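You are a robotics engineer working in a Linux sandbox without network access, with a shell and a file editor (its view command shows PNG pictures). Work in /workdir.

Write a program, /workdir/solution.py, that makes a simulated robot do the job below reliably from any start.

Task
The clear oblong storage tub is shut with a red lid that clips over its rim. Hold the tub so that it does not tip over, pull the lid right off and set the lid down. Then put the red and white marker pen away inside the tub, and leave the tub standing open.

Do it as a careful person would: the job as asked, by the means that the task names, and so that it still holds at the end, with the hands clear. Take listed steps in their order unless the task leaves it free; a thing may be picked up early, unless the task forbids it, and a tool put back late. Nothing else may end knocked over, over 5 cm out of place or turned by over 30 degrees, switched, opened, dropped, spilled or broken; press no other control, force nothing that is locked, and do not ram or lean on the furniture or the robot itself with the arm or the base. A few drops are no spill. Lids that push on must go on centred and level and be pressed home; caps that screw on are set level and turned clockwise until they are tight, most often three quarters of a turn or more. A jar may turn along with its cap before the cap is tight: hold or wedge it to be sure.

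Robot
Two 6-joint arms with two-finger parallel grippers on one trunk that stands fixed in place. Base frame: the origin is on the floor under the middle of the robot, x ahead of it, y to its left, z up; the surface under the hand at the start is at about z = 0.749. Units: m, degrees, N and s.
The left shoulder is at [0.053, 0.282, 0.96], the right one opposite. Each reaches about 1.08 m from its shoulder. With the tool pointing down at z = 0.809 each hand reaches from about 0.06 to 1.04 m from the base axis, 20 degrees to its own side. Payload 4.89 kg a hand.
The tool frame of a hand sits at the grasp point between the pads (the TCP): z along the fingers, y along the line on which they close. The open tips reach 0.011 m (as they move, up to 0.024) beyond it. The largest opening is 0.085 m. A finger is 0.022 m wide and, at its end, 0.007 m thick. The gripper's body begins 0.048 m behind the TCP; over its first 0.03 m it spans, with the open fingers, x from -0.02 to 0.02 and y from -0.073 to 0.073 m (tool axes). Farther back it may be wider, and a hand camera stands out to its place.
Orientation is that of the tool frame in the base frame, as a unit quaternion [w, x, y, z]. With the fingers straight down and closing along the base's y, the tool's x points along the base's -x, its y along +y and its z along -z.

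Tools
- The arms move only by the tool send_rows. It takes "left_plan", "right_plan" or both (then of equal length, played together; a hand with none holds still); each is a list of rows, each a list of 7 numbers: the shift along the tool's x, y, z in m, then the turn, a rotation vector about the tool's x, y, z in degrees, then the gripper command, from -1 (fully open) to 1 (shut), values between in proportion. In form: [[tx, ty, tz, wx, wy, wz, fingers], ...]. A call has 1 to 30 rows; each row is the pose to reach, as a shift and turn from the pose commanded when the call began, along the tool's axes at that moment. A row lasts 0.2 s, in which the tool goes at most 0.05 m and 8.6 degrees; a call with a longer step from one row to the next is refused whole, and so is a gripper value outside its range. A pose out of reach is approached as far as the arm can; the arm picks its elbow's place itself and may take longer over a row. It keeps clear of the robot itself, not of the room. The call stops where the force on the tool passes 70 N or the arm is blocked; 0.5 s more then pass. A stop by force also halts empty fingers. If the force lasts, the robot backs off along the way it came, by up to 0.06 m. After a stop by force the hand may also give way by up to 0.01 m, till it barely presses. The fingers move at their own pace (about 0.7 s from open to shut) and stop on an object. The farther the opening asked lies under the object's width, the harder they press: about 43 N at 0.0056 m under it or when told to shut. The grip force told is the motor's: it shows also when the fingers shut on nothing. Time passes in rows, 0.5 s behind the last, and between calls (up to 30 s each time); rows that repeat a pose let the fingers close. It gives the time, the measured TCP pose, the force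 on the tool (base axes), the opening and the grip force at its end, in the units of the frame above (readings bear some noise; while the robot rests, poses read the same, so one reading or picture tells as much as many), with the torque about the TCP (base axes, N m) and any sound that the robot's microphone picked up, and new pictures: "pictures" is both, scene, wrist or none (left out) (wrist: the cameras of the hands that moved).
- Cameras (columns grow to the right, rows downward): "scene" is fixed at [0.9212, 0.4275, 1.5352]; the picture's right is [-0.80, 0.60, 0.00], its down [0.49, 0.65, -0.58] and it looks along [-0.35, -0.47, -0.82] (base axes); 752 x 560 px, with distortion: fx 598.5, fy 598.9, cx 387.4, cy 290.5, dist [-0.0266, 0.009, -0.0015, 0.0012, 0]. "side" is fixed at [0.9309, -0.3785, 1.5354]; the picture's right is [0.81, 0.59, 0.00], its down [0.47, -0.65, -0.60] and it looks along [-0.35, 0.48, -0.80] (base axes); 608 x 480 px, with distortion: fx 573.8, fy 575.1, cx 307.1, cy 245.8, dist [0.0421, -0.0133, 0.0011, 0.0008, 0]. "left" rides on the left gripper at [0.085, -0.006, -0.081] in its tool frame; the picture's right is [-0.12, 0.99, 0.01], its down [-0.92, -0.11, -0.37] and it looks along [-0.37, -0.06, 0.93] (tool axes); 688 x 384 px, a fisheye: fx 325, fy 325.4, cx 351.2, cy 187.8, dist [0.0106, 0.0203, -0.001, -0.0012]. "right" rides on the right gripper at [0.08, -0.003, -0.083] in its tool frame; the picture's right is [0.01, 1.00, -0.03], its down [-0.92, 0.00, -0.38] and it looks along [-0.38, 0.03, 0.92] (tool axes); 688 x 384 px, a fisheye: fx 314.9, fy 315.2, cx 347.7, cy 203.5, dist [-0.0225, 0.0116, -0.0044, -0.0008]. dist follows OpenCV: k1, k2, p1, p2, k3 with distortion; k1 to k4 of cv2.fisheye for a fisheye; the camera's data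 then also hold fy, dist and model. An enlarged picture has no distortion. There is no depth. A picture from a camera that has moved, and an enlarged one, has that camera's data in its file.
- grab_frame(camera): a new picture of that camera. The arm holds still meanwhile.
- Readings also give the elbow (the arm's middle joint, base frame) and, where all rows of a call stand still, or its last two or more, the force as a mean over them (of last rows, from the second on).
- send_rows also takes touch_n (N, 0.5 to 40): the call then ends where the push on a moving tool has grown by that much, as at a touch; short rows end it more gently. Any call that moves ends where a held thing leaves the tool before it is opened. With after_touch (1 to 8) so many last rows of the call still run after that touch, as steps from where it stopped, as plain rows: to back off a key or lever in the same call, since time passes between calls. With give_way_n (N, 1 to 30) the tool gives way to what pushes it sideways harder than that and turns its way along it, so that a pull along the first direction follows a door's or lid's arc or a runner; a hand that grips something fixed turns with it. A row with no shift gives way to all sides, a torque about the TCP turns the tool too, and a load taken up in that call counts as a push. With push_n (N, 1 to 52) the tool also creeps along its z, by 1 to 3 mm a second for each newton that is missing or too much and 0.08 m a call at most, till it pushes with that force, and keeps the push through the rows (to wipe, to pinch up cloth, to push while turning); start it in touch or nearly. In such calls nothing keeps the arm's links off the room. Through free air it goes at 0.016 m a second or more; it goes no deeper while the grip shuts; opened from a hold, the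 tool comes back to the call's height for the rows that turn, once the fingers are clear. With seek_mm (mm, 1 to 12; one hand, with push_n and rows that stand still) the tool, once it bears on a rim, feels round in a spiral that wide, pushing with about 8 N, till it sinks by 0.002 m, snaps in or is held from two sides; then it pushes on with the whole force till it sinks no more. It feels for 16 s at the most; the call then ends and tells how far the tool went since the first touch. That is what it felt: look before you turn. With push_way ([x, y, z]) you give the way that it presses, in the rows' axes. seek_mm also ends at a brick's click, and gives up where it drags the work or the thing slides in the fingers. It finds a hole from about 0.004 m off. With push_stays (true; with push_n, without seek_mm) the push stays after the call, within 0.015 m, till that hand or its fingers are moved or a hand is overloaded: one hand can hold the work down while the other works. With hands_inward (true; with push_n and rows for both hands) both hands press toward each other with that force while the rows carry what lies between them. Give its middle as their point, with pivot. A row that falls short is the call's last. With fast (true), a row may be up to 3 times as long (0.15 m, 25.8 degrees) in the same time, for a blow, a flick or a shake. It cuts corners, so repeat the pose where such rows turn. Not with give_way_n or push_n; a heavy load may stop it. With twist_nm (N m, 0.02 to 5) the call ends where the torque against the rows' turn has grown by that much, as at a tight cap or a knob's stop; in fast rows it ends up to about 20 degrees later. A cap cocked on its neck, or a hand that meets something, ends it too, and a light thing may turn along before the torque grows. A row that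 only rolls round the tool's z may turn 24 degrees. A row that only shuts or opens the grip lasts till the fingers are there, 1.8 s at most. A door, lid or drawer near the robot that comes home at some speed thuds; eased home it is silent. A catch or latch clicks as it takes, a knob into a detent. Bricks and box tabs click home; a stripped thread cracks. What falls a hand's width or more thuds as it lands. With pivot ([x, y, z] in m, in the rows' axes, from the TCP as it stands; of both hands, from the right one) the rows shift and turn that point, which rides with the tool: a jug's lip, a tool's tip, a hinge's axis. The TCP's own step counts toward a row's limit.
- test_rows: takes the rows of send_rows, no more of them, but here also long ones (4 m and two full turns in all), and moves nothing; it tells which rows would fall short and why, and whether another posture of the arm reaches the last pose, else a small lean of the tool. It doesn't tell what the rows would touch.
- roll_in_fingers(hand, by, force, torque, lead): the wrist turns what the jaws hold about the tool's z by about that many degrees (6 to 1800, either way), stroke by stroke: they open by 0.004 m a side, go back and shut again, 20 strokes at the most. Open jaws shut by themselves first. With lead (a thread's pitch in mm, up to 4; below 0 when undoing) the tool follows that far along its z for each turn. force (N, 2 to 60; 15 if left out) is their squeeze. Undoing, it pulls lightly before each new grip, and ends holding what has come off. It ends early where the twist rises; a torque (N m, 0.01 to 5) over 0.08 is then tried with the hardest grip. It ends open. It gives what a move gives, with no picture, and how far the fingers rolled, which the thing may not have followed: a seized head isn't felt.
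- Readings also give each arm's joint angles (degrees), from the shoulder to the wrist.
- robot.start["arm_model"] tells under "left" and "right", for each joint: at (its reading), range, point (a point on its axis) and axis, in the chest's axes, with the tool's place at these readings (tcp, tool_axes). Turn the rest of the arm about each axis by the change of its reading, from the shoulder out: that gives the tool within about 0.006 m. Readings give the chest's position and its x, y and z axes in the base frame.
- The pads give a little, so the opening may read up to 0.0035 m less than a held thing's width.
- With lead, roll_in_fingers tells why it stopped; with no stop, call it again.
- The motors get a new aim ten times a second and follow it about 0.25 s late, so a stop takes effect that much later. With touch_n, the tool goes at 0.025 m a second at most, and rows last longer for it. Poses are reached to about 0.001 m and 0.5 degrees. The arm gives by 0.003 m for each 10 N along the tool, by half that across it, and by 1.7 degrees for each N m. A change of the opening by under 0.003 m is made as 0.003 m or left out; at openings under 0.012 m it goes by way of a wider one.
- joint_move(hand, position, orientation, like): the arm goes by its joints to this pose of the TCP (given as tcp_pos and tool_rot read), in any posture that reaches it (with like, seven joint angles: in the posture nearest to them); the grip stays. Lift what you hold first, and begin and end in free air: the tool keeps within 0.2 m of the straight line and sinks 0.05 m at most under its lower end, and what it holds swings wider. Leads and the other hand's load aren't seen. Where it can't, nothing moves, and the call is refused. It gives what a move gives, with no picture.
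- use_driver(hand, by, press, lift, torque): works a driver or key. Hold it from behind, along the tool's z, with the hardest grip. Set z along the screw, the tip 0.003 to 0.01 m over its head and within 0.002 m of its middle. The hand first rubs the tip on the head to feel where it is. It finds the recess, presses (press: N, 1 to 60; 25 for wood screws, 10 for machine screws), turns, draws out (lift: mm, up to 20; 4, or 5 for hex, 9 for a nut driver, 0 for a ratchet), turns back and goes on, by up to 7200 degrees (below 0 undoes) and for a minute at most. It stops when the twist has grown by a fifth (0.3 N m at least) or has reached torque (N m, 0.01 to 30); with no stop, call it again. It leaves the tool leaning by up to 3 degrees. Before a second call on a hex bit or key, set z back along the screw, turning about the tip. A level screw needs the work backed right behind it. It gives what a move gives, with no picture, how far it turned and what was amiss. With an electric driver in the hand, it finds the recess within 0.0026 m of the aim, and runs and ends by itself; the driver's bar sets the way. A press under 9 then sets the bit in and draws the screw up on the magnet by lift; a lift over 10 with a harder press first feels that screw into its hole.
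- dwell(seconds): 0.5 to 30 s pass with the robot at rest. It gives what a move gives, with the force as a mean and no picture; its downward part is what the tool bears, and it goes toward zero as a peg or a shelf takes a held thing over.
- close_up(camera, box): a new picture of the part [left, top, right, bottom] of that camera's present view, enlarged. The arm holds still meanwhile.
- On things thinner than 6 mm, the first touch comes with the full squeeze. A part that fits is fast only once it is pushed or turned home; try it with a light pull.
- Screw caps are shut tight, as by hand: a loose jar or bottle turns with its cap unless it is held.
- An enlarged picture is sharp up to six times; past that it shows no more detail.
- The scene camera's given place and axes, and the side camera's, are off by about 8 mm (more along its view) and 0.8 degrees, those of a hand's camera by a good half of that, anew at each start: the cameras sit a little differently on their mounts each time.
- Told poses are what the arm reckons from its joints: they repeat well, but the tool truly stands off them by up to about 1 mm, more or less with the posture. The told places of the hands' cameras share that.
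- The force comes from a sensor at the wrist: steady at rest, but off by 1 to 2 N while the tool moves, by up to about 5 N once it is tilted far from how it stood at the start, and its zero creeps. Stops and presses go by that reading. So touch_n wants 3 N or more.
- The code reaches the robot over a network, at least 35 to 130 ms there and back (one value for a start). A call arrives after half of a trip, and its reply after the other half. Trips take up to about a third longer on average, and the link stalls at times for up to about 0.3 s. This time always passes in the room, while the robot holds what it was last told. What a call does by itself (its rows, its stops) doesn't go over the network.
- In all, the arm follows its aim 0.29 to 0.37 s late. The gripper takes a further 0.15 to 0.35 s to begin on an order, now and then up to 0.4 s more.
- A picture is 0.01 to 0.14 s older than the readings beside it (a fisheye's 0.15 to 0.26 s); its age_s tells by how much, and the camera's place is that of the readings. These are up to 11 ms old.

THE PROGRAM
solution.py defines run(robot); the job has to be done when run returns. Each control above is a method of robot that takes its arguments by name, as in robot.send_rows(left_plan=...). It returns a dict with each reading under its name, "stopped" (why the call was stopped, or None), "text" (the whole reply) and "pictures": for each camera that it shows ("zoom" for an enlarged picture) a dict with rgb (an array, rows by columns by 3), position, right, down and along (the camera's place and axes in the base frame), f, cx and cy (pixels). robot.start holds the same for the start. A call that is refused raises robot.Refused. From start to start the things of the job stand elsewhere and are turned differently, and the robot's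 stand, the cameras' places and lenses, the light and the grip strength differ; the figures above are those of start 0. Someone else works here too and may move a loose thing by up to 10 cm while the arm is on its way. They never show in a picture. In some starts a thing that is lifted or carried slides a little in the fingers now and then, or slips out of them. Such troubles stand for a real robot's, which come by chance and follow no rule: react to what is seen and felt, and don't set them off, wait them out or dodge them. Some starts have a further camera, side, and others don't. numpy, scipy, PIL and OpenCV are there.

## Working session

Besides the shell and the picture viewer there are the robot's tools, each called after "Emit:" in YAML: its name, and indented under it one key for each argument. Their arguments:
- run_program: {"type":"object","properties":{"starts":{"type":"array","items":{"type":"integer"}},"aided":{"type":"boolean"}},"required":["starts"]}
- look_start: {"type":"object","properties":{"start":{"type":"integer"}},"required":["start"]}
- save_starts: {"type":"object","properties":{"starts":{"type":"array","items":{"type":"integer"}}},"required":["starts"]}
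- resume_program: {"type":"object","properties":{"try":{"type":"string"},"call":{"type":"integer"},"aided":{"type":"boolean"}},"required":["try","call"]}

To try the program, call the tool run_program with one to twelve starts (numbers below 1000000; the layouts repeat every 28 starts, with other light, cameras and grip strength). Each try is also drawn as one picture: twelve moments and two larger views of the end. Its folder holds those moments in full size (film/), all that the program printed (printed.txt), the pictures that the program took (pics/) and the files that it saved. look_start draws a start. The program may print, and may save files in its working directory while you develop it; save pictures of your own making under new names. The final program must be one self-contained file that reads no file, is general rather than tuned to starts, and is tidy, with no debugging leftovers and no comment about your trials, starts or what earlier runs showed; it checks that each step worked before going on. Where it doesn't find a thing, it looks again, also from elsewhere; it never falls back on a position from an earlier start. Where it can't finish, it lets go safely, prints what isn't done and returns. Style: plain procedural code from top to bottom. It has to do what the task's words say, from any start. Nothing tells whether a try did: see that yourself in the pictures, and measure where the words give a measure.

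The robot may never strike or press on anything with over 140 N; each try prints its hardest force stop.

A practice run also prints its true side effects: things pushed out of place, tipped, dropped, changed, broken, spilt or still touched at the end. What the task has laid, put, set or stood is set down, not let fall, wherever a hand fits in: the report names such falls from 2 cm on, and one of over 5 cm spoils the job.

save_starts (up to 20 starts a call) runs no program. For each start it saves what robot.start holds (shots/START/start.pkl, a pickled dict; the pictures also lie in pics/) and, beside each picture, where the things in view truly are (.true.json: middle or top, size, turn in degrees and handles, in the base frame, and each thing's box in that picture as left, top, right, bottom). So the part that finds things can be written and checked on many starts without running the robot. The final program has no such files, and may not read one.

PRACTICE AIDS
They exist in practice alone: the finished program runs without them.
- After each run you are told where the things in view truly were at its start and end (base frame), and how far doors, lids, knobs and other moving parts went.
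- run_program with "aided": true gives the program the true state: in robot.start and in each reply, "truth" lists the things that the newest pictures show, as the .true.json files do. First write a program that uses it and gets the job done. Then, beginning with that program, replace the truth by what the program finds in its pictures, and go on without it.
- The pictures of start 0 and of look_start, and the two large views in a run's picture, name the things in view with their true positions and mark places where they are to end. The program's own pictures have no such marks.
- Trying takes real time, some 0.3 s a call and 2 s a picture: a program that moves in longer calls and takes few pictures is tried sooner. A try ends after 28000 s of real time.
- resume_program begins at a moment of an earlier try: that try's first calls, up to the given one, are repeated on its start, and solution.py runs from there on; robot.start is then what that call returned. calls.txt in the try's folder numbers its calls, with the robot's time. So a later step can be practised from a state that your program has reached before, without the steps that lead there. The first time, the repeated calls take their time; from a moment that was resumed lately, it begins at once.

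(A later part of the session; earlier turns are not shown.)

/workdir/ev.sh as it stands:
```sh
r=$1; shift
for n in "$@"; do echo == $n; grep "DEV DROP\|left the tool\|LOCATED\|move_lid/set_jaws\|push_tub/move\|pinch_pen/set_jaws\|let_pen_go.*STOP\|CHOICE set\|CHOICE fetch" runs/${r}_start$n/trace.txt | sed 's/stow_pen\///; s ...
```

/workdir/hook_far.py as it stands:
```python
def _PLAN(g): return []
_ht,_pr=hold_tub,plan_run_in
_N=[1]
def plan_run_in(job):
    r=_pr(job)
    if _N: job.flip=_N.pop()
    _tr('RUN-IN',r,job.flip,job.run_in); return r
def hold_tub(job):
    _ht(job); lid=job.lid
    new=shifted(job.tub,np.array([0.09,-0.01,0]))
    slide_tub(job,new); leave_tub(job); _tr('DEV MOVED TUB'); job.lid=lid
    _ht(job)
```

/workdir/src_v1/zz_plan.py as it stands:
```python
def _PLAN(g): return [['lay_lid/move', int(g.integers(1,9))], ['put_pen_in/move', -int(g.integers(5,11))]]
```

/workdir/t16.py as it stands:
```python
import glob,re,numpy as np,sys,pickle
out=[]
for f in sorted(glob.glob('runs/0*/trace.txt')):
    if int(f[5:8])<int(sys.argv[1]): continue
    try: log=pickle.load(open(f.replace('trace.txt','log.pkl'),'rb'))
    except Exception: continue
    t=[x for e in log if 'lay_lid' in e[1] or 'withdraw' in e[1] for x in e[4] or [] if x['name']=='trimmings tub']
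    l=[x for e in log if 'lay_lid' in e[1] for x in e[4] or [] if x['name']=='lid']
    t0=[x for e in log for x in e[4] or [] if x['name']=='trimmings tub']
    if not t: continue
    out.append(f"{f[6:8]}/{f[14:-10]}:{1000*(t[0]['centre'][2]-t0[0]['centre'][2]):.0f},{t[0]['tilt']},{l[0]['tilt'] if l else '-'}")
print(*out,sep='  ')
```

```bash
cd /workdir && sed -n 480,930p solution.py
```

```text
        best = max(best, sight(take_view(job, camera), thing, centre, reach), key=itemgetter(0))
        if best[0] > 0.72:
            break
    return best[1]


def search(job, thing, height, hands):
    """A rough pose of a thing anywhere on the table. The hands look from elsewhere till a camera shows it."""
    centre = np.array([0.65, 0.0, height])
    pose = look(job, thing, centre, 0.8)
    for inward, hand in product((25, 0, 50), hands):
        if pose is not None:
            break
        arm = job.arms[hand]
        outward = heading(inward * np.sign(arm.offset))
        swing_to(job, hand, aimed(arm.base + 0.6 * outward + 0.15 * UP, dipped(outward, 80), -outward))
        pose = look(job, thing, centre, 0.8)
        rest(job, hand)
    if pose is None:
        raise Setback(f"the {thing} was not found")
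    return pose


# ---------------------------------------------------------------- the room on the table

def roughness(view, grid):
    """How fast hue and brightness change across a grid in the table's plane; NaN where it is not seen."""
    colour = np.log(read_pixels(cv2.GaussianBlur(view.colour, (0, 0), 1.0), project(view, grid)) + 20)
    colour -= 0.7 * colour.mean(-1, keepdims=True)
    return np.sqrt(sum((slope ** 2).sum(-1) for slope in np.gradient(colour, axis=(0, 1))))


def front_edge(grid, rough, tub):
    """The sharpest straight line in front of the tub, as a pose with x into the table."""
    own = to_own(tub, grid)
    near = np.linalg.norm(own, axis=-1) < 0.4
    sharp, seen = np.nansum(np.minimum(rough, 0.1), 0)[near], np.isfinite(rough).sum(0)[near]
    bins = np.arange(-0.3, -0.05, CELL)
    lines = []
    for angle in np.arange(-50, 50, 0.5):
        depth = own[near] @ heading(angle)
        means = np.histogram(depth, bins, weights=sharp)[0] / (np.histogram(depth, bins, weights=seen)[0] + 50)
        lines.append((means.max(), angle, bins[means.argmax()] + CELL / 2))
    _, angle, depth = max(lines)
    return tub @ aimed(depth * heading(angle), UP, heading(angle))


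def chart_table(views, tub, pen):
    """Find the table's edge, and the bare table as the smooth surface that the tub stands on.

    Tub and pen are left out of the chart; all else that is not seen to be bare counts as clutter.
    """
    grid = table_grid(tub[:3, 3], 0.7)
    rough = np.array([roughness(view, grid) for view in views])
    edge = front_edge(grid, rough, tub)
    depth = to_own(edge, grid)[..., 0]
    from_tub = beyond(tub, TUB_HALF, grid)
    bare = (depth < 0.03) | (from_tub < 0.04) | (beyond(pen, PEN_HALF, grid) < 0.02)
    for smooth in rough < 0.02:
        patches, count = ndimage.label(ndimage.binary_opening(smooth & (depth > 0.01) & (from_tub > 0.04)))
        along_edge = np.bincount(patches[(depth < 0.08) & (from_tub < 0.45)], minlength=count + 1)
        bare |= ndimage.binary_dilation((patches > 0) & (along_edge[patches] > 200), iterations=2)
    clumps, _ = ndimage.label(ndimage.binary_opening(~bare))
    area = (clumps > 0) * np.bincount(clumps.ravel())[clumps] * CELL ** 2
    from_any, from_big = (CELL * (ndimage.distance_transform_edt(area < least) -
                                  ndimage.distance_transform_edt(area >= least)) for least in (0.025 ** 2, 0.055 ** 2))
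    return SimpleNamespace(edge=edge, corner=grid[0, 0], from_any=from_any, from_big=from_big)


def charted(job, distances, points):
    """How far, seen from above, points lie from the clutter."""
    return np.nan_to_num(read_pixels(distances.T, (points - job.table.corner)[..., :2] / CELL), nan=0.5)


def depth_of(job, points):
    """How far behind the table's front edge points lie."""
    return to_own(job.table.edge, points)[..., 0]


def footprint(pose, half):
    return to_base(pose, spaced(rounded_oblong(half, half[1] / 2, 0), 30))


def followed(job, hand, poses, flip=1):
    """The steps of a way with the arm's posture at each, or None if the arm cannot follow it."""
    way = filled_in(poses, 0.04, 15)
    stances = [posture(job.arms[hand], pose, flip) for pose in way]
    if not all(stances) or np.abs(np.diff([stance.joints for stance in stances], axis=0)).max(initial=0) > 50:
        return None
    return list(zip(way, stances))


def arm_balls(steps):
    """Centres and radii of balls that cover hand, wrist and lower forearm at each step of a way."""
    centres = [[*to_base(pose, HAND_BALLS[:, :3]), stance.wrist, stance.knuckle, stance.cuff,
                (3 * stance.cuff + stance.elbow) / 4] for pose, stance in steps]
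    return np.concatenate(centres), np.tile([*HAND_BALLS[:, 3], *[JOINT_RADIUS] * 4], len(steps))


def wrist_meets_table(job, steps):
    joints = np.array([[stance.knuckle, stance.cuff] for _, stance in steps])
    return np.maximum(joints[..., 2] - job.tub[2, 3], -depth_of(job, joints)).min() < JOINT_RADIUS + 0.01


def from_block(pose, half, height, points):
    """How far points lie from an oblong block of this footprint and height."""
    return np.hypot(beyond(pose, half, points), np.maximum(np.abs(to_own(pose, points)[:, 2]) - height, 0))


def clearance(job, hand, poses, *obstacles):
    """The arm's least distance from the clutter and other obstacles along a way; -inf if it cannot go there.

    An obstacle is a function that tells how far points lie from it.
    """
    steps = followed(job, hand, poses)
    if steps is None:
        return -np.inf
    centres, radii = arm_balls(steps)
    heights = centres[:, 2] - job.tub[2, 3]
    from_clutter = np.maximum(charted(job, job.table.from_big, centres) - OVERHANG * heights, heights - CLUTTER_HEIGHT)
    return (np.array([from_clutter, *(obstacle(centres) for obstacle in obstacles)]) - radii).min()


def best_choice(choices, cost, room, what):
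    """The choice with the most room for its cost. Room beyond AMPLE_ROOM counts for nothing."""
    best, chosen = -np.inf, None
    for choice in sorted(choices, key=lambda choice: cost(*choice)):
        if AMPLE_ROOM - cost(*choice) <= best:
            break
        worth = min(room(*choice), AMPLE_ROOM) - cost(*choice)
        if worth > best:
            best, chosen = worth, choice
    if chosen is None:
        raise Setback(f"there is no way to {what}")
    return chosen


# ---------------------------------------------------------------- holding the tub

# The holder's run-ins, as length and added steepness of the hand. Short, steep ones keep the wrist off the shoulder.
RUN_INS = [(0.095, 0), (0.055, 0), (0.055, 12), (0.055, 24)]


def tub_grip(tub, steeper=0):
    """The holder's pose with its jaws round the tub's near end, under the lid."""
    return tub @ aimed([-0.05, 0, 0.021], dipped(AHEAD, 24 + steeper), UP)


def holder_way(job):
    """The holder's way to the tub: in free air, looking, in front of it, and gripping."""
    length, steeper = job.run_in
    stands = np.array([[-length, 0, 0.16], [-length, 0, 0.06], [-min(length, 0.075), 0, 0]]) @ job.tub[:3, :3].T
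    return [*(shifted(tub_grip(job.tub, steeper), by) for by in stands), tub_grip(job.tub)]


def plan_run_in(job):
    """Choose the first posture and run-in that the holder can follow. Tells whether there is one."""
    for flip, run_in in product((-1, 1), RUN_INS):
        job.flip, job.run_in = flip, run_in
        if followed(job, job.holder, holder_way(job), flip):
            return True
    return False


def nudge_tub(job):
    """Push the shut tub by its near end a little farther from the robot."""
    hand, along = job.holder, job.tub[:3, 0]
    touch = job.tub @ aimed([-0.095, 0, 0.045], dipped(AHEAD, 70), -AHEAD)
    before = shifted(touch, -0.02 * along)
    swing_to(job, hand, shifted(before, 0.12 * UP))
    job.jaws[hand] = 0.018
    move(job, hand, before, shifted(touch, 0.035 * along), stride=0.004, touch_n=6)
    travel(job, hand, shifted(before, 0.12 * UP), stride=0.01)
    set_jaws(job, hand, FULLY_OPEN)


def survey(job):
    """Find lid and pen roughly, and give the tub to the arm that one of its ends points at."""
    job.lid = search(job, "lid", ROUGH_TABLE_Z + LID_SEAT, HANDS)
    job.pen = search(job, "pen", ROUGH_TABLE_Z + PEN_RADIUS, HANDS)
    job.holder, job.opener = sorted(HANDS, key=lambda hand: abs(to_own(job.lid, job.arms[hand].base)[1]))
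    job.side = 1 if job.holder == "left" else -1
    rest(job, job.opener)


def facing_away(job, pose):
    """Of an oblong's two like poses, the one whose x points away from the holder's shoulder."""
    outward = pose[:3, 3] - job.arms[job.holder].base
    return pose if pose[:3, 0] @ outward > 0 else turned(pose, pose[:3, 3], UP, 180)


def measure_shut_tub(job, views):
    """Fit the lid, and the mount of the holder's camera, to the views. Tells whether they all agree."""
    lid, mount, share = fit(views, "lid", job.lid, (0, 1, 2, 5), job.mounts[job.holder])
    if share > job.least_share:
        job.lid, job.mounts[job.holder] = facing_away(job, lid), mount
        job.tub = shifted(job.lid, -LID_SEAT * UP)
    return share > job.least_share


def view_shut_tub(job, spread):
    """Look down on the lid from three sides. Tells whether it was seen to lie still."""
    job.top_views = []
    for turn in (spread, 0, -spread):
        facing = heading(bearing(facing_away(job, job.lid)[:3, 0]) + job.side * turn)
        job.top_views.append(look_down(job, job.holder, job.lid[:3, 3], 0.3, facing))
        _, lid = sight(job.top_views[-1], "lid", job.lid[:3, 3], 0.14)
        if lid is not None:
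            job.lid = lid
    return measure_shut_tub(job, job.top_views)


def close_in_on_tub(job):
    """Slip the jaws round the tub, measuring it at each stage, and grip it. Tells whether it is held."""
    hand, views = job.holder, list(job.top_views)
    swing_to(job, hand, holder_way(job)[0], job.flip)
    for stage, stride in (1, 0.02), (2, 0.01), (3, 0.005):
        if not move(job, hand, holder_way(job)[stage], stride=stride, touch_n=6):
            return False
        views.append(take_view(job, hand))
        if not measure_shut_tub(job, views):
            return False
    set_jaws(job, hand, 0)
    return abs(opening(job, hand) - TUB_WAIST) < 0.004


def leave_tub(job):
    """Open the holder and take it back the way it came."""
    set_jaws(job, job.holder, FULLY_OPEN)
    free, _, front, _ = holder_way(job)
    if tool_pose(job, job.holder)[2, 3] < front[2, 3] + 0.02:
        travel(job, job.holder, front, stride=0.008)
    travel(job, job.holder, free)


def hold_tub(job):
    """Each new attempt looks from other sides, and allows more for glare and red things behind the lid."""
    for attempt in range(TRIES):
        job.least_share = 0.65 - 0.06 * attempt
        if not view_shut_tub(job, 80 - 12 * attempt):
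            job.lid = search(job, "lid", job.lid[2, 3], [job.holder])
        elif not plan_run_in(job):
            nudge_tub(job)
        elif not close_in_on_tub(job):
            leave_tub(job)
        else:
            job.home = job.tub
            return
    raise Setback("the tub could not be gripped")


def slide_tub(job, tub):
    """Slide the held tub over the table."""
    if not np.allclose(job.tub, tub):
        travel(job, job.holder, tub_grip(tub), stride=0.008, swing=2.5)
    job.tub = tub


def release_tub(job):
    slide_tub(job, job.home)
    leave_tub(job)


# ---------------------------------------------------------------- the lid

def clamp_pose(job, lid, dip):
    """The opener's pose with one finger over and one under the lid's long edge."""
    inward = job.side * LEFTWARD
    z = dipped(inward, dip)
    return lid @ aimed(-0.0354 * inward + 0.004 * UP - TIP * z, z, -AHEAD)


def opener_way(job, lid):
    """The opener's way: in free air, beside the lid, clamping, peeling it about its far edge, and lifting it."""
    inward = job.side * lid[:3, 1]
    clamp = clamp_pose(job, lid, 30)
    beside = shifted(clamp, -0.05 * clamp[:3, 2])
    free = shifted(beside, 0.17 * UP + 0.08 * level(job.arms[job.opener].base - beside[:3, 3]))
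    hinge = lid[:3, 3] + 0.046 * inward + 0.01 * UP
    peel = [turned(clamp, hinge, np.cross(UP, inward), angle) for angle in (5, 10, 15, 20)]
    return [free, beside, clamp, *peel, shifted(peel[-1], 0.025 * UP + 0.008 * inward)]


def chart_strip(job):
    """Have the opener look over the table on its side of the tub, and chart it."""
    target = to_base(job.tub, [0.03, -0.28 * job.side, 0])
    views = [*job.top_views, look_down(job, job.opener, target, 0.44, job.tub[:3, 0])]
    for view in reversed(views):
        _, pen = sight(view, "pen", on_table(job, job.pen[:3, 3], PEN_RADIUS), 0.25)
        if pen is not None:
            job.pen = pen
            break
    job.table = chart_table(views, job.tub, job.pen)


def on_table(job, point, height):
    return np.r_[point[:2], job.tub[2, 3] + height]


def plan_opening(job):
    """The nearest place for the tub where the opener reaches its lid with room to spare."""
    edge, pen = job.table.edge, footprint(job.pen, PEN_HALF)

    def placed(slide, pull, turn):
        return shifted(turned(job.home, job.home[:3, 3], UP, turn), -edge[:3, :2] @ [pull, job.side * slide])

    def room(*choice):
        tub = placed(*choice)
        arm_room = clearance(job, job.opener, opener_way(job, shifted(tub, LID_SEAT * UP)))
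        slide = arm_room > -np.inf and followed(job, job.holder, [tub_grip(job.home), tub_grip(tub)], job.flip)
        if not slide or wrist_meets_table(job, slide):
            return -np.inf
        from_pen = min(beyond(step, LID_HALF, pen).min() for step in filled_in([job.home, tub], 0.04, 15))
        return min(arm_room, charted(job, job.table.from_any, footprint(tub, LID_HALF)).min(), from_pen - 0.01)

    pulls = np.arange(0, max(depth_of(job, job.home[:3, 3]) - 0.085, 0.01), 0.03)
    return placed(*best_choice(product(np.arange(0, 0.31, 0.02), pulls, range(-40, 41, 5)),
                               lambda slide, pull, turn: 0.06 * (slide + pull) + 0.0002 * abs(turn),
                               room, "reach the lid with the other hand"))


def clamp_lid(job, clamp, slack):
    """Feel the way in under the lid's edge till the lower finger meets the tub's wall, and shut the jaws.

    They first back off by the slack, so that they do not catch the tub's rim as well.
    """
    hand = job.opener
    move(job, hand, shifted(clamp, -0.004 * clamp[:3, 2]), stride=0.003, touch_n=5)
    job.jaws[hand] = 0.027
    move(job, hand, shifted(clamp, 0.01 * clamp[:3, 2]), stride=0.001, touch_n=4)
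    move(job, hand, shifted(tool_pose(job, hand), -slack * clamp[:3, 2]))
    set_jaws(job, hand, 0)


def pull_lid_off(job):
    """Peel the lid off the held tub. It is off once it has popped or has come up freely with the hand.

    If the tub still drags on it, it is eased back and clamped less deeply.
    """
    hand, slack = job.opener, 0.0052
    chart_strip(job)
    slide_tub(job, plan_opening(job))
    job.lid = shifted(job.tub, LID_SEAT * UP)
    free, beside, *peel = opener_way(job, job.lid)
    swing_to(job, hand, free)
    job.jaws[hand] = AJAR
    for _ in range(TRIES):
        travel(job, hand, beside)
        unloaded = np.array(job.now[hand + "_force"])
        clamp_lid(job, peel[0], slack)
        way = [shifted(pose, tool_pose(job, hand)[:3, 3] - peel[0][:3, 3]) for pose in peel]
        lifted = holds(job, hand) and move(job, hand, *way[1:], stride=0.003, swing=2) and holds(job, hand)
        if lifted and np.linalg.norm(job.now[hand + "_force"] - unloaded) > 7:
            move(job, hand, *way[::-1], stride=0.003, swing=2)
            slack += 0.0015
        elif lifted or job.popped:
            return
        else:
            slack /= 2
        unclamp(job)
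    raise Setback("the lid did not come off")


def unclamp(job):
    """Open the opener, keeping its lower finger where it is, and draw it back level."""
    hand = job.opener
    here = tool_pose(job, hand)
    eased = shifted(here, (AJAR - opening(job, hand)) / 2 * np.sign(here[2, 1]) * here[:3, 1] + 0.001 * UP)
    job.jaws[hand] = AJAR
    move(job, hand, eased, stride=0.002)
    travel(job, hand, shifted(eased, -0.04 * level(here[:3, 2])), stride=0.004)


def lay_way(job, lid):
    """The opener's way with the lid: clear of the tub, just above a spot, down on it, and away empty."""
    clear = clamp_pose(job, job.tub @ shifted(np.eye(4), [0.01, -0.11 * job.side, 0.085]), 38)
    down = clamp_pose(job, shifted(lid, 0.004 * UP), 38)
    return [clear, shifted(down, 0.03 * UP), down, shifted(down, 0.15 * UP - 0.04 * level(down[:3, 2]))]


def plan_lid_spot(job, arm_room):
    """A pose for the lid on bare table, clear of edge, tub, pen and clutter, and with room for the arm."""
    edge, pen = job.table.edge, footprint(job.pen, PEN_HALF)

    def placed(aside, depth, turn):
        place = [depth, to_own(edge, job.tub[:3, 3])[1] - job.side * aside, LID_FLAPS]
        return edge @ aimed(place, UP, heading(job.side * turn))

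    def room(*choice):
        lid = placed(*choice)
        rim = footprint(lid, LID_HALF)
        under_hand = shifted(lid, -0.11 * job.side * lid[:3, 1])
        least = min(depth_of(job, rim).min() - 0.01, charted(job, job.table.from_any, rim).min() - 0.005,
                    beyond(job.tub, TUB_HALF, rim).min() - 0.035, beyond(job.home, TUB_HALF, rim).min() - 0.035,
                    beyond(lid, LID_HALF, pen).min() - 0.03, beyond(under_hand, (0.025, 0.07), pen).min() - 0.015)
        return min(least, arm_room(lid)) if least > -0.012 else -np.inf

    def cost(aside, depth, turn):
        in_pen_way = aside < job.side * (job.tub[:3, 3] - job.pen[:3, 3]) @ edge[:3, 1]
        return 0.02 * aside + 0.01 * abs(depth - 0.12) + 0.00004 * abs(turn) + 0.015 * in_pen_way

    return placed(*best_choice(product(np.arange(0.14, 0.65, 0.02), np.arange(0.07, 0.2, 0.01), range(-90, 31, 15)),
                               cost, room, "set the lid down"))


def lay_lid(job):
    """Carry the clamped lid to bare table and lower it. Tells whether it was felt to land on the table."""
    hand = job.opener
    pen = look(job, "pen", on_table(job, job.pen[:3, 3], PEN_RADIUS), 0.25)
    if pen is not None and gap(pen, job.pen)[0] > 0.035:
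        job.pen = pen
    centres, radii = arm_balls(followed(job, job.holder, [tub_grip(job.tub)], job.flip))

    def arm_room(lid):
        return clearance(job, hand, lay_way(job, lid), lambda points: (cdist(points, centres) - radii).min(1))

    clear, low, down, _ = lay_way(job, plan_lid_spot(job, arm_room))
    if move(job, hand, clear, low, stride=0.015, swing=5) and holds(job, hand):
        move(job, hand, shifted(down, -0.012 * UP), stride=0.002, touch_n=4)
    job.lid = tool_pose(job, hand) @ np.linalg.inv(clamp_pose(job, np.eye(4), 38))
    return holds(job, hand) and gap(tool_pose(job, hand), down)[0] < 0.009


def withdraw_opener(job):
    """Take the opener up over the table's edge, and then back to its shoulder. Returns its view from above."""
    hand, inward = job.opener, job.table.edge[:3, 0]
    unclamp(job)
    here = tool_pose(job, hand)
    move(job, hand, make_pose(on_table(job, here[:3, 3], 0.18), here[:3, :3]))
    set_jaws(job, hand, FULLY_OPEN)
    place = on_table(job, job.lid[:3, 3] - depth_of(job, job.lid[:3, 3]) * inward, 0)
    view = look_down(job, hand, place, 0.42, level(place - job.arms[hand].base) + inward)
    rest(job, hand)
    return view


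def set_lid_down(job):
    """Lay the lid on the table and let go of the tub. A lid that has gone astray is seen to by the holder."""
    landed = holds(job, job.opener) and lay_lid(job)
    _, lid = sight(withdraw_opener(job), "lid", on_table(job, job.lid[:3, 3], LID_FLAPS), 0.03)
    release_tub(job)
    if landed and lid is not None:
        job.lid = lid
    else:
        settle_lid(job)


# ---------------------------------------------------------------- working from above

def view_from_above(job, place, turn):
    facing = heading(bearing(job.table.edge[:3, 0]) + turn)
```

```bash
cd /workdir && sed -n 930,1320p solution.py; cat src/z_dev.py
```

```text
    facing = heading(bearing(job.table.edge[:3, 0]) + turn)
    return look_down(job, job.holder, on_table(job, place, 0), 0.42, facing)


def locate_tub(job):
    """Measure where the open tub stands. A poor sighting counts only once other sides have given no better one."""
    best = 0.0, None
    for turn, reach, enough in (0, 0.12, 0.75), (50, 0.12, 0.7), (-50, 0.12, 0.6), (25, 0.35, 0.6), (-25, 0.35, 0):
        rating, tub = sight(view_from_above(job, job.tub[:3, 3], turn), "tub", job.tub[:3, 3], reach)
        if tub is not None and depth_of(job, tub[:3, 3]) > 0.02:
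            best = max(best, (rating, tub), key=itemgetter(0))
        if best[0] > enough:
            job.tub = facing_away(job, best[1])
            return
    raise Setback("the open tub was not seen standing on the table")


def locate(job, thing, pose):
    """Measure the place, height and slope of lid or pen from two sides, searching for it if it has gone."""
    lowest, reach, rolls, free = {"pen": (PEN_RADIUS, 0.25, [0], (0, 1, 2, 4, 5)),
                                  "lid": (LID_FLAPS, 0.12, [0, 70, -70], range(6))}[thing]
    for turn in (0, 40, -40, 20):
        views = [view_from_above(job, pose[:3, 3], turn + aside) for aside in (45, -45)]
        guesses = [guess for view, rise in product(views, (0, 0.03, 0.06))
                   for _, guess in spot(view, thing, on_table(job, pose[:3, 3], lowest + rise), reach)]
        fits = [fit(views, thing, stepped(guess, np.array([0, 0, 0, roll, 0, 0])), free)
                for guess, roll in product(guesses, rolls)]
        for fitted, _, share in sorted(fits, key=itemgetter(2), reverse=True):
            if share > 0.55 and -0.005 < fitted[2, 3] - job.tub[2, 3] < TUB_HEIGHT + 0.03:
                return fitted
        if turn:
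            pose = search(job, thing, job.tub[2, 3] + lowest, [job.holder])
    raise Setback(f"the {thing} was not seen clearly")


def over_open_table(job, pose):
    """A pose shifted square to the table's edge till it is over the open strip along that edge."""
    return shifted(pose, (OPEN_DEPTH - depth_of(job, pose[:3, 3])) * job.table.edge[:3, 0])


def pinch_way(job, bar, end, pitch, roll, shift):
    """The way to pinch a bar (the pen or a rim) with the fingertips: over open table, just above it, and at it.

    The camera points to one end. The hand leans along and across the bar, and grips it off its middle by the shift.
    """
    centre, along = to_base(bar, shift * AHEAD), end * level(bar[:3, 0])
    grip = aimed(centre + 0.015 * UP, -UP, along)
    grip = turned(turned(grip, centre, np.cross(UP, along), pitch), centre, along, roll)
    grip = shifted(grip, -(np.abs(np.sin(np.radians([pitch, roll]))) @ [0.011, 0.02]) * grip[:3, 2])
    hover = shifted(grip, 0.03 * grip[:3, 2] / grip[2, 2])
    return [over_open_table(job, shifted(hover, 0.09 * UP)), hover, grip]


def plain_pinches(job):
    """The holder's pinches, as hand, end, pitch, roll and shift, that also fit into the tub."""
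    return list(product([job.holder], (1, -1), range(-20, 21, 5), range(-10, 11, 5), [0]))


def plan_pinch(job, bar, others=(), obstacles=(), toll=lambda choice: 0):
    """Of the plain pinches and the others, the one with most room, least lean and least toll for what follows.

    After a miss the other end is preferred, which gives the camera another view.
    """
    def cost(hand, end, pitch, roll, shift):
        lean = 0.00015 * abs(pitch) + 0.00003 * roll ** 2 + 0.06 * abs(shift)
        return lean + 0.001 * (end != job.next_end) + 0.002 * (hand != job.holder)

    def room(hand, *pinch):
        least = min(clearance(job, hand, pinch_way(job, bar, *pinch), *obstacles), AMPLE_ROOM)
        return least - toll((hand, *pinch)) if least > -np.inf else least

    return best_choice([*plain_pinches(job), *others], cost, room, "reach down to a loose thing")


def hover_over(job, hand, way):
    swing_to(job, hand, way[0])
    job.jaws[hand] = AJAR
    travel(job, hand, way[1], stride=0.015)


def reach_down(job, hand, way):
    """Feel the way down to a pinch. Tells whether the fingers got deep enough."""
    move(job, hand, *way[1:], stride=0.003, touch_n=4)
    return gap(tool_pose(job, hand), way[-1])[0] < 0.012


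def rise_open(job, hand):
    """Take a hand up, out from under any overhang, and open it so that its camera has a free view."""
    here = tool_pose(job, hand)
    height = here[2, 3] - job.tub[2, 3]
    safe = TUB_HEIGHT + 0.04 if beyond(job.tub, TUB_HALF, here[:3, 3]) < 0.08 else 0.06
    move(job, hand, shifted(here, max(safe - height, 0) * UP),
         over_open_table(job, shifted(here, (0.15 - height) * UP)), stride=0.015)
    set_jaws(job, hand, FULLY_OPEN)


def skimming(job, poses, in_hand, half):
    """A way that keeps a carried thing low, so that it cannot fall far, and lifts it only near the tub."""
    way = []
    for pose in filled_in(poses, 0.014, 7.5):
        rim = footprint(pose @ in_hand, half)
        height = np.interp(beyond(job.tub, TUB_HALF, rim).min(), [0.03, 0.07], [TUB_HEIGHT + 0.032, 0.045])
        way.append(shifted(pose, (job.tub[2, 3] + height - rim[:, 2].min()) * UP))
    return way


def move_lid(job):
    """Pinch the loose lid by the long rim that is higher, or else farther from the tub, and lay it on bare table."""
    def handiness(point):
        return to_base(job.lid, point)[2] + 0.2 * beyond(job.tub, TUB_HALF, to_base(job.lid, point))

    to_rim = max(([0, side * (LID_HALF[1] - LID_RIM / 2), LID_HEIGHT - 0.002] for side in (1, -1)), key=handiness)
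    rim = aimed(to_base(job.lid, to_rim), UP, job.lid[:3, 0])
    hand, *pinch = plan_pinch(job, rim)
    way = pinch_way(job, rim, *pinch)
    hover_over(job, hand, way)
    if reach_down(job, hand, way):
        set_jaws(job, hand, 0)
    if holds(job, hand):
        grip = tool_pose(job, hand)
        in_hand = np.linalg.inv(grip) @ shifted(rim, -rim[:3, :3] @ to_rim)

        def laying(lid):
            lid = lid if lid[:3, 0] @ rim[:3, 0] > 0 else turned(lid, lid[:3, 3], UP, 180)
            return shifted(lid @ np.linalg.inv(in_hand), -0.01 * UP)

        down = laying(plan_lid_spot(job, lambda lid: clearance(job, hand, [grip, laying(lid)])))
        if move(job, hand, *skimming(job, [grip, down], np.linalg.inv(grip) @ job.lid, LID_HALF), stride=0.016):
            move(job, hand, down, stride=0.003, touch_n=4)
        job.lid = tool_pose(job, hand) @ in_hand
        set_jaws(job, hand, AJAR)
    rise_open(job, hand)


def settle_lid(job):
    """See to it that the lid rests on the table alone."""
    for _ in range(TRIES):
        job.lid = locate(job, "lid", job.lid)
        rim = footprint(job.lid, LID_HALF)
        flat, on_edge = rim[:, 2].max() < job.tub[2, 3] + LID_FLAPS + 0.014, abs(job.lid[2, 2]) < 0.15
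        if flat or (on_edge and beyond(job.tub, TUB_HALF, rim).min() > 0.005):
            return
        move_lid(job)
    raise Setback("the lid does not lie flat on the table")


# ---------------------------------------------------------------- the pen

# The ways to hold the pen in the tub: its slope, and the tub's end that the camera points to.
TUB_ENTRIES = list(product(range(0, 21, 4), (1, -1)))


def lined_up(view, pen):
    """The pen's pose, slid lengthwise to where the view shows its red and white parts."""
    ridge = np.outer(np.linspace(-0.12, 0.12, 241), AHEAD) + PEN_RADIUS * UP
    red = np.nan_to_num(np.sign(read_pixels(view.red, project(view, to_base(pen, ridge))) - 0.08))
    pattern = is_red("pen", ridge) & (np.abs(ridge[:, 0]) < PEN_HALF[0])
    match = np.correlate(red, pattern, "same") - 100 * np.abs(ridge[:, 0])
    return shifted(pen, ridge[match.argmax(), 0] * pen[:3, 0])


def pen_lies_still(job, hand):
    """Measure the pen from close by. Tells whether it is where it was."""
    view = take_view(job, hand)
    pen, _, share = fit([view], "pen", lined_up(view, job.pen), (0, 1, 5) if hand == job.holder else (0, 1, 2, 5))
    pen[2, 3] = job.pen[2, 3]
    if share < 0.28 or gap(pen, job.pen)[0] > (0.008 if hand == job.holder else 0.02):
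        return False
    job.pen = pen
    return True


def push_tub(job, aside):
    """Push the open tub sideways by this much, with both fingers against the inside of its wall."""
    bar = job.tub @ aimed(0.033 * UP, UP, LEFTWARD)
    hand, *pinch = plan_pinch(job, bar)
    way = pinch_way(job, bar, *pinch)
    swing_to(job, hand, way[0])
    job.jaws[hand] = 0.055
    if reach_down(job, hand, way):
        across = np.sign(aside) * job.tub[:3, 1]
        move(job, hand, shifted(way[-1], (abs(aside) + TUB_PLAY) * across), stride=0.004, touch_n=6)
        pushed = max((tool_pose(job, hand)[:3, 3] - way[-1][:3, 3]) @ across - TUB_PLAY, 0)
        move(job, hand, shifted(way[-1], pushed * across), stride=0.008)
        job.tub = shifted(job.tub, pushed * across)
        job.aside += np.sign(aside) * pushed
    rise_open(job, hand)


def pinch_pen(job, hand, *pinch):
    """Tells whether the pen is in the fingers."""
    hover_over(job, hand, pinch_way(job, job.pen, *pinch))
    if (pen_lies_still(job, hand) and reach_down(job, hand, pinch_way(job, job.pen, *pinch))
            and pen_lies_still(job, hand)):
        set_jaws(job, hand, 0)
        job.in_hand = np.linalg.inv(tool_pose(job, hand)) @ job.pen
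    return holds(job, hand)


def carry_way(job, grip, goal):
    """The pen's way to over a goal. It is turned early, to lie like the tub, so that it cannot roll off the table."""
    out, in_hand = over_open_table(job, grip), np.linalg.inv(grip) @ job.pen
    return skimming(job, [grip, out, make_pose(out[:3, 3], goal[:3, :3]), goal], in_hand, PEN_HALF)


def let_pen_go(job, hand, floor):
    """Lower the pen till it or the hand touches, and ease the fingers off it."""
    move(job, hand, floor, stride=0.0018, touch_n=3)
    job.jaws[hand] = opening(job, hand) + 0.007
    move(job, hand, shifted(tool_pose(job, hand), 0.002 * UP), stride=0.0006)


def bring_pen_nearer(job, hand, *obstacles):
    """Lay the pinched pen on open table near the tub, where the holder can take it by its middle."""
    edge, grip = job.table.edge, tool_pose(job, hand)

    def laying(aside, turn):
        place = to_base(edge, [OPEN_DEPTH, to_own(edge, job.tub[:3, 3])[1] - job.side * aside, PEN_RADIUS])
        return turned(shifted(grip, place - job.pen[:3, 3]), place, UP, turn)

    def cost(aside, turn):
        along_edge = abs(heading(bearing(job.pen[:3, 0]) + turn) @ edge[:3, 1])
        return 0.05 * abs(aside - 0.1) + 0.00003 * abs(turn) + 0.006 * along_edge

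    def room(*choice):
        down = laying(*choice)
        pen = down @ job.in_hand
        if not any(followed(job, job.holder, pinch_way(job, pen, end, 0, 0, 0)) for end in (1, -1)):
            return -np.inf
        rim = footprint(pen, PEN_HALF)
        least = min(charted(job, job.table.from_any, rim).min(), *(obstacle(rim).min() for obstacle in obstacles))
        way = [*carry_way(job, grip, down), down]
        return min(least - 0.04, clearance(job, hand, way) + lacking, clearance(job, hand, way[-2:], *obstacles))

    lacking = max(AMPLE_ROOM - clearance(job, hand, [grip]), 0)
    down = laying(*best_choice(product(np.arange(-0.3, 0.52, 0.03), range(-90, 91, 30)), cost, room, "fetch the pen"))
    if move(job, hand, *carry_way(job, grip, down), stride=0.016):
        let_pen_go(job, hand, down)


def tub_way(job, in_hand, slope, end):
    """The poses that hold the pen along the tub: over its middle, inside its rim and on its floor."""
    along = in_hand[:3, 0] * np.sign(in_hand[0, 0])
    in_tool = aimed(in_hand[:3, 3], unit(np.cross(along, LEFTWARD)), along)
    floor = job.tub @ aimed((TUB_FLOOR + PEN_RADIUS) * UP, dipped(AHEAD, 90 - slope), end * AHEAD)
    return [shifted(floor @ np.linalg.inv(in_tool), height * UP) for height in (0.08, 0.04, 0)]


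def take_aim(job):
    """Measure the pen in the fingers, and the tub below it."""
    view, tool = take_view(job, job.holder), tool_pose(job, job.holder)
    job.in_hand = np.linalg.inv(tool) @ lined_up(view, tool @ job.in_hand)
    tub, _, share = fit([view], "tub", job.tub)
    if share > 0.4:
        job.tub = tub
    return share > 0.4


def room_to_tub(job, grip, *entry):
    above, _, floor = tub_way(job, np.linalg.inv(grip) @ job.pen, *entry)
    if not followed(job, job.holder, [above, floor]):
        return -np.inf
    return clearance(job, job.holder, [*carry_way(job, grip, above), floor])


def least_slope(job, choice, grip):
    """The least slope at which a pinch gets the pen into the tub, or None if it has to be taken anew for that."""
    entries = TUB_ENTRIES if choice in plain_pinches(job) else []
    return next((slope for slope, end in entries if room_to_tub(job, grip, slope, end) > -np.inf), None)


def pen_toll(job, choice):
    slope = least_slope(job, choice, pinch_way(job, job.pen, *choice[1:])[-1])
    return 0.008 if slope is None else 0.0002 * slope


def put_pen_in(job):
    """Carry the pen to the tub and lay it inside. If that will not do, it goes back on the table."""
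    hand, grip = job.holder, tool_pose(job, job.holder)

    def cost(slope, end):
        return 0.00005 * gap(grip, tub_way(job, job.in_hand, slope, end)[0])[1] + 0.001 * slope

    entry = best_choice(TUB_ENTRIES, cost, partial(room_to_tub, job, grip), "bring the pen to the tub")
    way = carry_way(job, grip, tub_way(job, job.in_hand, *entry)[0])
    if move(job, hand, *way, stride=0.016) and holds(job, hand) and take_aim(job):
        above, inside, floor = tub_way(job, job.in_hand, *entry)
        if move(job, hand, above, inside, stride=0.003, touch_n=3):
            let_pen_go(job, hand, floor)
    if holds(job, hand) and move(job, hand, *way[::-1], stride=0.016):
        let_pen_go(job, hand, grip)


def advance_pen(job):
    """Do the next thing that the pen needs: clear away what crowds it, fetch it, or put it into the tub."""
    on_bare_table = job.pen[2, 3] - job.tub[2, 3] < PEN_RADIUS + 0.006
    awkward = []
    if on_bare_table:
        job.pen = aimed(on_table(job, job.pen[:3, 3], PEN_RADIUS), UP, job.pen[:3, 0])
        awkward = product(HANDS, (1, -1), range(-50, 21, 10), (0, -8, 8, -15, 15), (0, -0.025, 0.025, -0.05, 0.05))
    tub, lid = partial(from_block, job.tub, TUB_HALF, TUB_HEIGHT), partial(from_block, job.lid, LID_HALF, LID_HEIGHT)
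    hand, *pinch = choice = plan_pinch(job, job.pen, awkward, (tub, lid), partial(pen_toll, job))
    way = pinch_way(job, job.pen, *pinch)
    tight = min(clearance(job, hand, way), 0.002) if on_bare_table else -np.inf
    if clearance(job, hand, way, tub) < tight:
        push_tub(job, -0.07 * np.sign(to_own(job.tub, job.pen[:3, 3])[1]))
        return
    if clearance(job, hand, way, lid) < tight:
        move_lid(job)
        settle_lid(job)
        return
    if hand != job.holder:
        rest(job, job.holder)
    if pinch_pen(job, *choice):
        if least_slope(job, choice, tool_pose(job, hand)) is None:
            bring_pen_nearer(job, hand, tub, lid)
        else:
            put_pen_in(job)
        job.pen = tool_pose(job, hand) @ job.in_hand
    else:
        job.next_end = -pinch[0]
    rise_open(job, hand)
    if hand != job.holder:
        rest(job, hand)


def pen_is_inside(job):
    ends = to_own(job.tub, to_base(job.pen, np.outer([1, -1], PEN_HALF[0] * AHEAD)))
    return (np.abs(ends) < [*TUB_HALF, TUB_HEIGHT - 2 * PEN_RADIUS]).all()


def stow_pen(job):
    job.aside = 0.0
    for _ in range(3 * TRIES):
        locate_tub(job)
        job.pen = locate(job, "pen", job.pen)
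        if not pen_is_inside(job):
            advance_pen(job)
        elif abs(job.aside) > 0.02:
            push_tub(job, -job.aside)
        else:
            rest(job, job.holder)
            return
    raise Setback("the pen did not get into the tub")


# ---------------------------------------------------------------- the job

def begin(robot):
    """The record of what is known about robot and things."""
    start = robot.start
    job = SimpleNamespace(robot=robot, now=start, popped=False, next_end=1, jaws=dict.fromkeys(HANDS, FULLY_OPEN),
                          arms={hand: read_arm(start, hand) for hand in HANDS},
                          mounts={camera: np.zeros(6) for camera in start["pictures"]},
                          all_cameras=sorted(start["pictures"], key=lambda camera: camera in HANDS))
    job.cameras = {hand: np.linalg.inv(tool_pose(job, hand)) @ make_view(start["pictures"][hand]).told
                   for hand in HANDS}
    return job


def let_go(job, hand):
    """Lower what a hand carries till it touches, open the hand and draw it back."""
    if holds(job, hand) and opening(job, hand) < AJAR:
        here = tool_pose(job, hand)
        move(job, hand, make_pose(on_table(job, here[:3, 3], 0.02), here[:3, :3]), stride=0.004, touch_n=4)
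    set_jaws(job, hand, min(opening(job, hand) + 0.012, FULLY_OPEN))
    here = tool_pose(job, hand)
    move(job, hand, shifted(here, -0.1 * here[:3, 2]), stride=0.005, touch_n=10)


def run(robot):
    job = begin(robot)
    steps = [(survey, "finding tub and pen"), (hold_tub, "holding the tub"), (pull_lid_off, "pulling the lid off"),
             (set_lid_down, "setting the lid down"), (stow_pen, "putting the pen into the tub")]
    for done, (step, _) in enumerate(steps):
        try:
            step(job)
        except (Setback, robot.Refused) as trouble:
            print(f"Stopped, because {trouble}. Not done: {', '.join(name for _, name in steps[done:])}.")
            for hand in sorted(HANDS, key=lambda hand: opening(job, hand)):
                with suppress(robot.Refused):
                    let_go(job, hand)
            return
    print("The lid lies on the table, and the pen is inside the open tub.")


# ---- development tracing
import pickle as _pk, sys as _sys
np.set_printoptions(precision=4,suppress=True,linewidth=200)
_LOG=[]; _TR={}; _F=open('trace.txt','w'); _print=print
def _tr(*a): _print(*a,file=_F,flush=True)
def _p(pose): return 'None' if pose is None else f'{pose[:3,3].round(4)} yaw {bearing(pose[:3,0]):.1f} pitch {np.degrees(np.arcsin(pose[2,0])):.1f}'
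def _t(thing):
    t=_TR.get({'lid':'lid','tub':'trimmings tub','pen':'marker pen'}[thing]); return '' if t is None else f"| true {t['centre']} {t['yaw']} tilt {t['tilt']} z {t['foot_top_z']}"
_DROPS=[]
def _drop(robot,who,kw):
    key=[k for k in kw if k.endswith('_plan')]
    if not(_DROPS and key and who.endswith(_DROPS[0][0]) and 'touch_n' not in kw and kw[key[0]][0][6]==1): return
    key=key[0]; rows=kw[key]; k=_DROPS[0][1]
    if k>len(rows) and len(rows)==30: _DROPS[0][1]-=30; return
    if k<0 and len(rows)==30: return
    _DROPS.pop(0); k=max(1,min(k,len(rows)) if k>0 else len(rows)+k); text=''
    if 'pen' in who: robot.send_rows(**{key:[r[:6]+[1 if i<k-1 else 0] for i,r in enumerate(rows[:k+2])]})
    else:
        text=robot.send_rows(**{key:rows[:k]})['text']; robot.send_rows(**{key:[[0,0,0,0,0,0,0]]*2+[[0,0,-0.04,0,0,0,0]]*4})
    r=robot.send_rows(**{key:[[0,0,0,0,0,0,1]]*4}); r['stopped']='DEV DROP'; r['text']+=text; return r
class _Bot:
    def __init__(s,r): s.r=r; s.start=r.start; s.Refused=r.Refused; s.n=0; s.last=r.start
    def __getattr__(s,name):
        def call(**kw):
            s.n+=1; f=_sys._getframe(1); names=[]
            while f and f.f_code.co_name not in('run','<module>'):
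                if f.f_code.co_name[0] not in '<_': names.append(f.f_code.co_name)
                f=f.f_back
            who='/'.join(names[::-1])
            r=_drop(s.r,who,kw) or getattr(s.r,name)(**kw)
            for t in r.get('truth',[]): _TR[t['name']]=t
            if name=='grab_frame':
                _LOG.append((s.n,who,kw['camera'],{k:v for k,v in r['pictures'][kw['camera']].items() if k!='rgb'},r.get('truth'),_JOB[0].mounts[kw['camera']].copy(),{h:tool_pose(_JOB[0],h) for h in HANDS})); _tr(s.n,who,kw['camera'])
            elif name!='dwell':
                h=kw.get('hand') or ('left' if 'left_plan' in kw else 'right')
                ex=[l[:160] for l in r['text'].split('\n') if l.strip() and not l.startswith(('left','right','chest','t:','truth'))]
                _tr(s.n,who,h[0],'t',r['t'],r[h+'_tcp_pos'],'F',r[h+'_force'],'w',r[h+'_width'],'STOP '+str(r['stopped']) if r['stopped'] else '',ex or '')
            return r
        return call
_fit,_sight,_best,_run,_begin,_chart=fit,sight,best_choice,run,begin,chart_table
_JOB=[]
def begin(robot):
    _JOB.append(_begin(robot)); return _JOB[0]
def fit(views,thing,pose,*a):
    r=_fit(views,thing,pose,*a)
    if _sys._getframe(1).f_code.co_name not in('sight',): _tr('     fit',thing,len(views),_p(r[0]),'share %.2f'%r[2],'' if r[1] is None else r[1],_t(thing))
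    return r
def sight(view,thing,*a):
    r=_sight(view,thing,*a); _tr('     sight',thing,'%.2f'%r[0],_p(r[1]),_t(thing)); return r
def best_choice(choices,cost,room,what):
    import time; t=time.process_time(); r=_best(choices,cost,room,what); _tr('     CHOICE',what,[x if isinstance(x,str) else round(float(x),3) for x in r],'room %.3f'%room(*r),'%.1fs'%(time.process_time()-t)); return r
def chart_table(views,tub,pen):
    tb=_chart(views,tub,pen); g=table_grid(tub[:3,3],0.7)
    im=np.uint8(np.nan_to_num(read_pixels(views[-1].colour,project(views[-1],g))))[:,:,::-1].copy()
    m=tb.from_any<0; im[m]=im[m]//2+np.uint8([100,0,0]); im[np.abs(to_own(tb.edge,g)[...,0])<0.002]=(0,255,0)
    cv2.imwrite('chart.png',im); _tr('     edge',_p(tb.edge),'tub depth',to_own(tb.edge,tub[:3,3])[0].round(3)); return tb
def run(robot):
    _DROPS[:]=_PLAN(np.random.default_rng(int(robot.start['pictures']['scene']['rgb'].sum()))); _tr('DROPS',_DROPS)
    try: _run(_Bot(robot))
    finally: _pk.dump(_LOG,open('log.pkl','wb'))
_close,_locate=lined_up,locate
def lined_up(*a):
    r=_close(*a); _tr('     close',_p(r),_t('pen')); return r
def locate(job,thing,pose):
    r=_locate(job,thing,pose); _tr('     LOCATED',thing,_p(r),'tilt %.0f'%np.degrees(np.arccos(r[2,2])),_t(thing)); return r
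```

```bash
cd /workdir && cp solution.py v4.py && rm -rf src_v4 && cp -r src src_v4 && cat src/*.py hook_far.py > solution.py && cat src/zz_plan.py
```

```text
def _PLAN(g): return []
```

Emit:
run_program:
  starts: [50]
  aided: true

```text
start 50: the program ran to its end; ended at 283 s after 143 calls; force stops 0; side effects: none; picture: runs/046_start50/film.png
truly, at the start (base frame, m): trimmings tub middle [0.889, 0.055, 0.782], turned -51.0 degrees; marker pen middle [0.821, -0.125, 0.761], turned -175.0 degrees; small spray bottle trigger middle [0.761, -0.318, 0.932], turned to -0.0 degrees (shut 0.0, open 20.0); small spray bottle middle [0.791, -0.321, 0.865], turned -6.0 degrees; hand vacuum power button middle [0.557, -0.579, 0.904], slid to -0.0 (shut 0.0, open 0.002); hand vacuum middle [0.595, -0.508, 0.828], turned -118.0 degrees; box lid middle [0.93, -0.283, 0.844], turned -163.0 degrees; kitchen scale tare button middle [0.792, -0.512, 0.771], slid to -0.0 (shut 0.0, open 0.002)
truly, at the end (base frame, m): trimmings tub middle [0.978, 0.045, 0.782], turned -50.0 degrees; marker pen middle [0.978, 0.046, 0.766], turned -50.0 degrees; hand vacuum power button middle [0.557, -0.579, 0.904], slid to -0.0 (shut 0.0, open 0.002); hand vacuum middle [0.595, -0.508, 0.828], turned -118.0 degrees; small spray bottle trigger middle [0.761, -0.318, 0.932], turned to -0.0 degrees (shut 0.0, open 20.0)
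truly, parts that move: small spray bottle trigger turns from 0 (shut) to 20 (open) degrees: -0 at the start, -0 to -0 on the way, -0 at the end; hand vacuum power button slides from 0 (shut) to 2 (open) mm: -0 at the start, -0 to -0 on the way, -0 at the end; kitchen scale tare button slides from 0 (shut) to 2 (open) mm: -0 at the start, -0 to -0 on the way, -0 at the end; glue gun power key slides from 0 (shut) to 2 (open) mm: -0 at the start, -0 to -0 on the way, -0 at the end; top pedestal drawer slides from 0 (shut) to 455 (open) mm: 0 at the start, 0 to 0 on the way, 0 at the end
The lid lies on the table, and the pen is inside the open tub.
```

```bash
cd /workdir && sh ev.sh 046 50; python t16.py 46; cat src/*.py > solution.py
```

```text
== 50
     CHOICE set the lid down [0.44, 0.11, -75.0] room 0.025 1.4s
     pen [0.821, -0.125, 0.761] -175.0 tilt 0 z [0.752, 0.77]
     pen [0.826, -0.182, 0.762] -167.0 tilt 36 z [0.749, 0.775]
105 pinch_pen/set_jaws l [0.8182, -0.1839, 0.7802] w 0.0167  
106 put_pen_in/move l [0.7458, -0.1032, 0.8183] w 0.0 STOP stopped in row 14 (left hand): the held thing left the t
     pen [0.747, -0.114, 0.762] -169.0 tilt 90 z [0.752, 0.773]
124 pinch_pen/set_jaws l [0.7501, -0.1128, 0.7782] w 0.0163  
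129 put_pen_in/let_pen_go/move l [0.9733, 0.051, 0.8021] w 0.0163 TOUCH 14
     pen [0.978, 0.046, 0.766] -50.0 tilt 90 z [0.756, 0.777]
46/50:5,4,10
```

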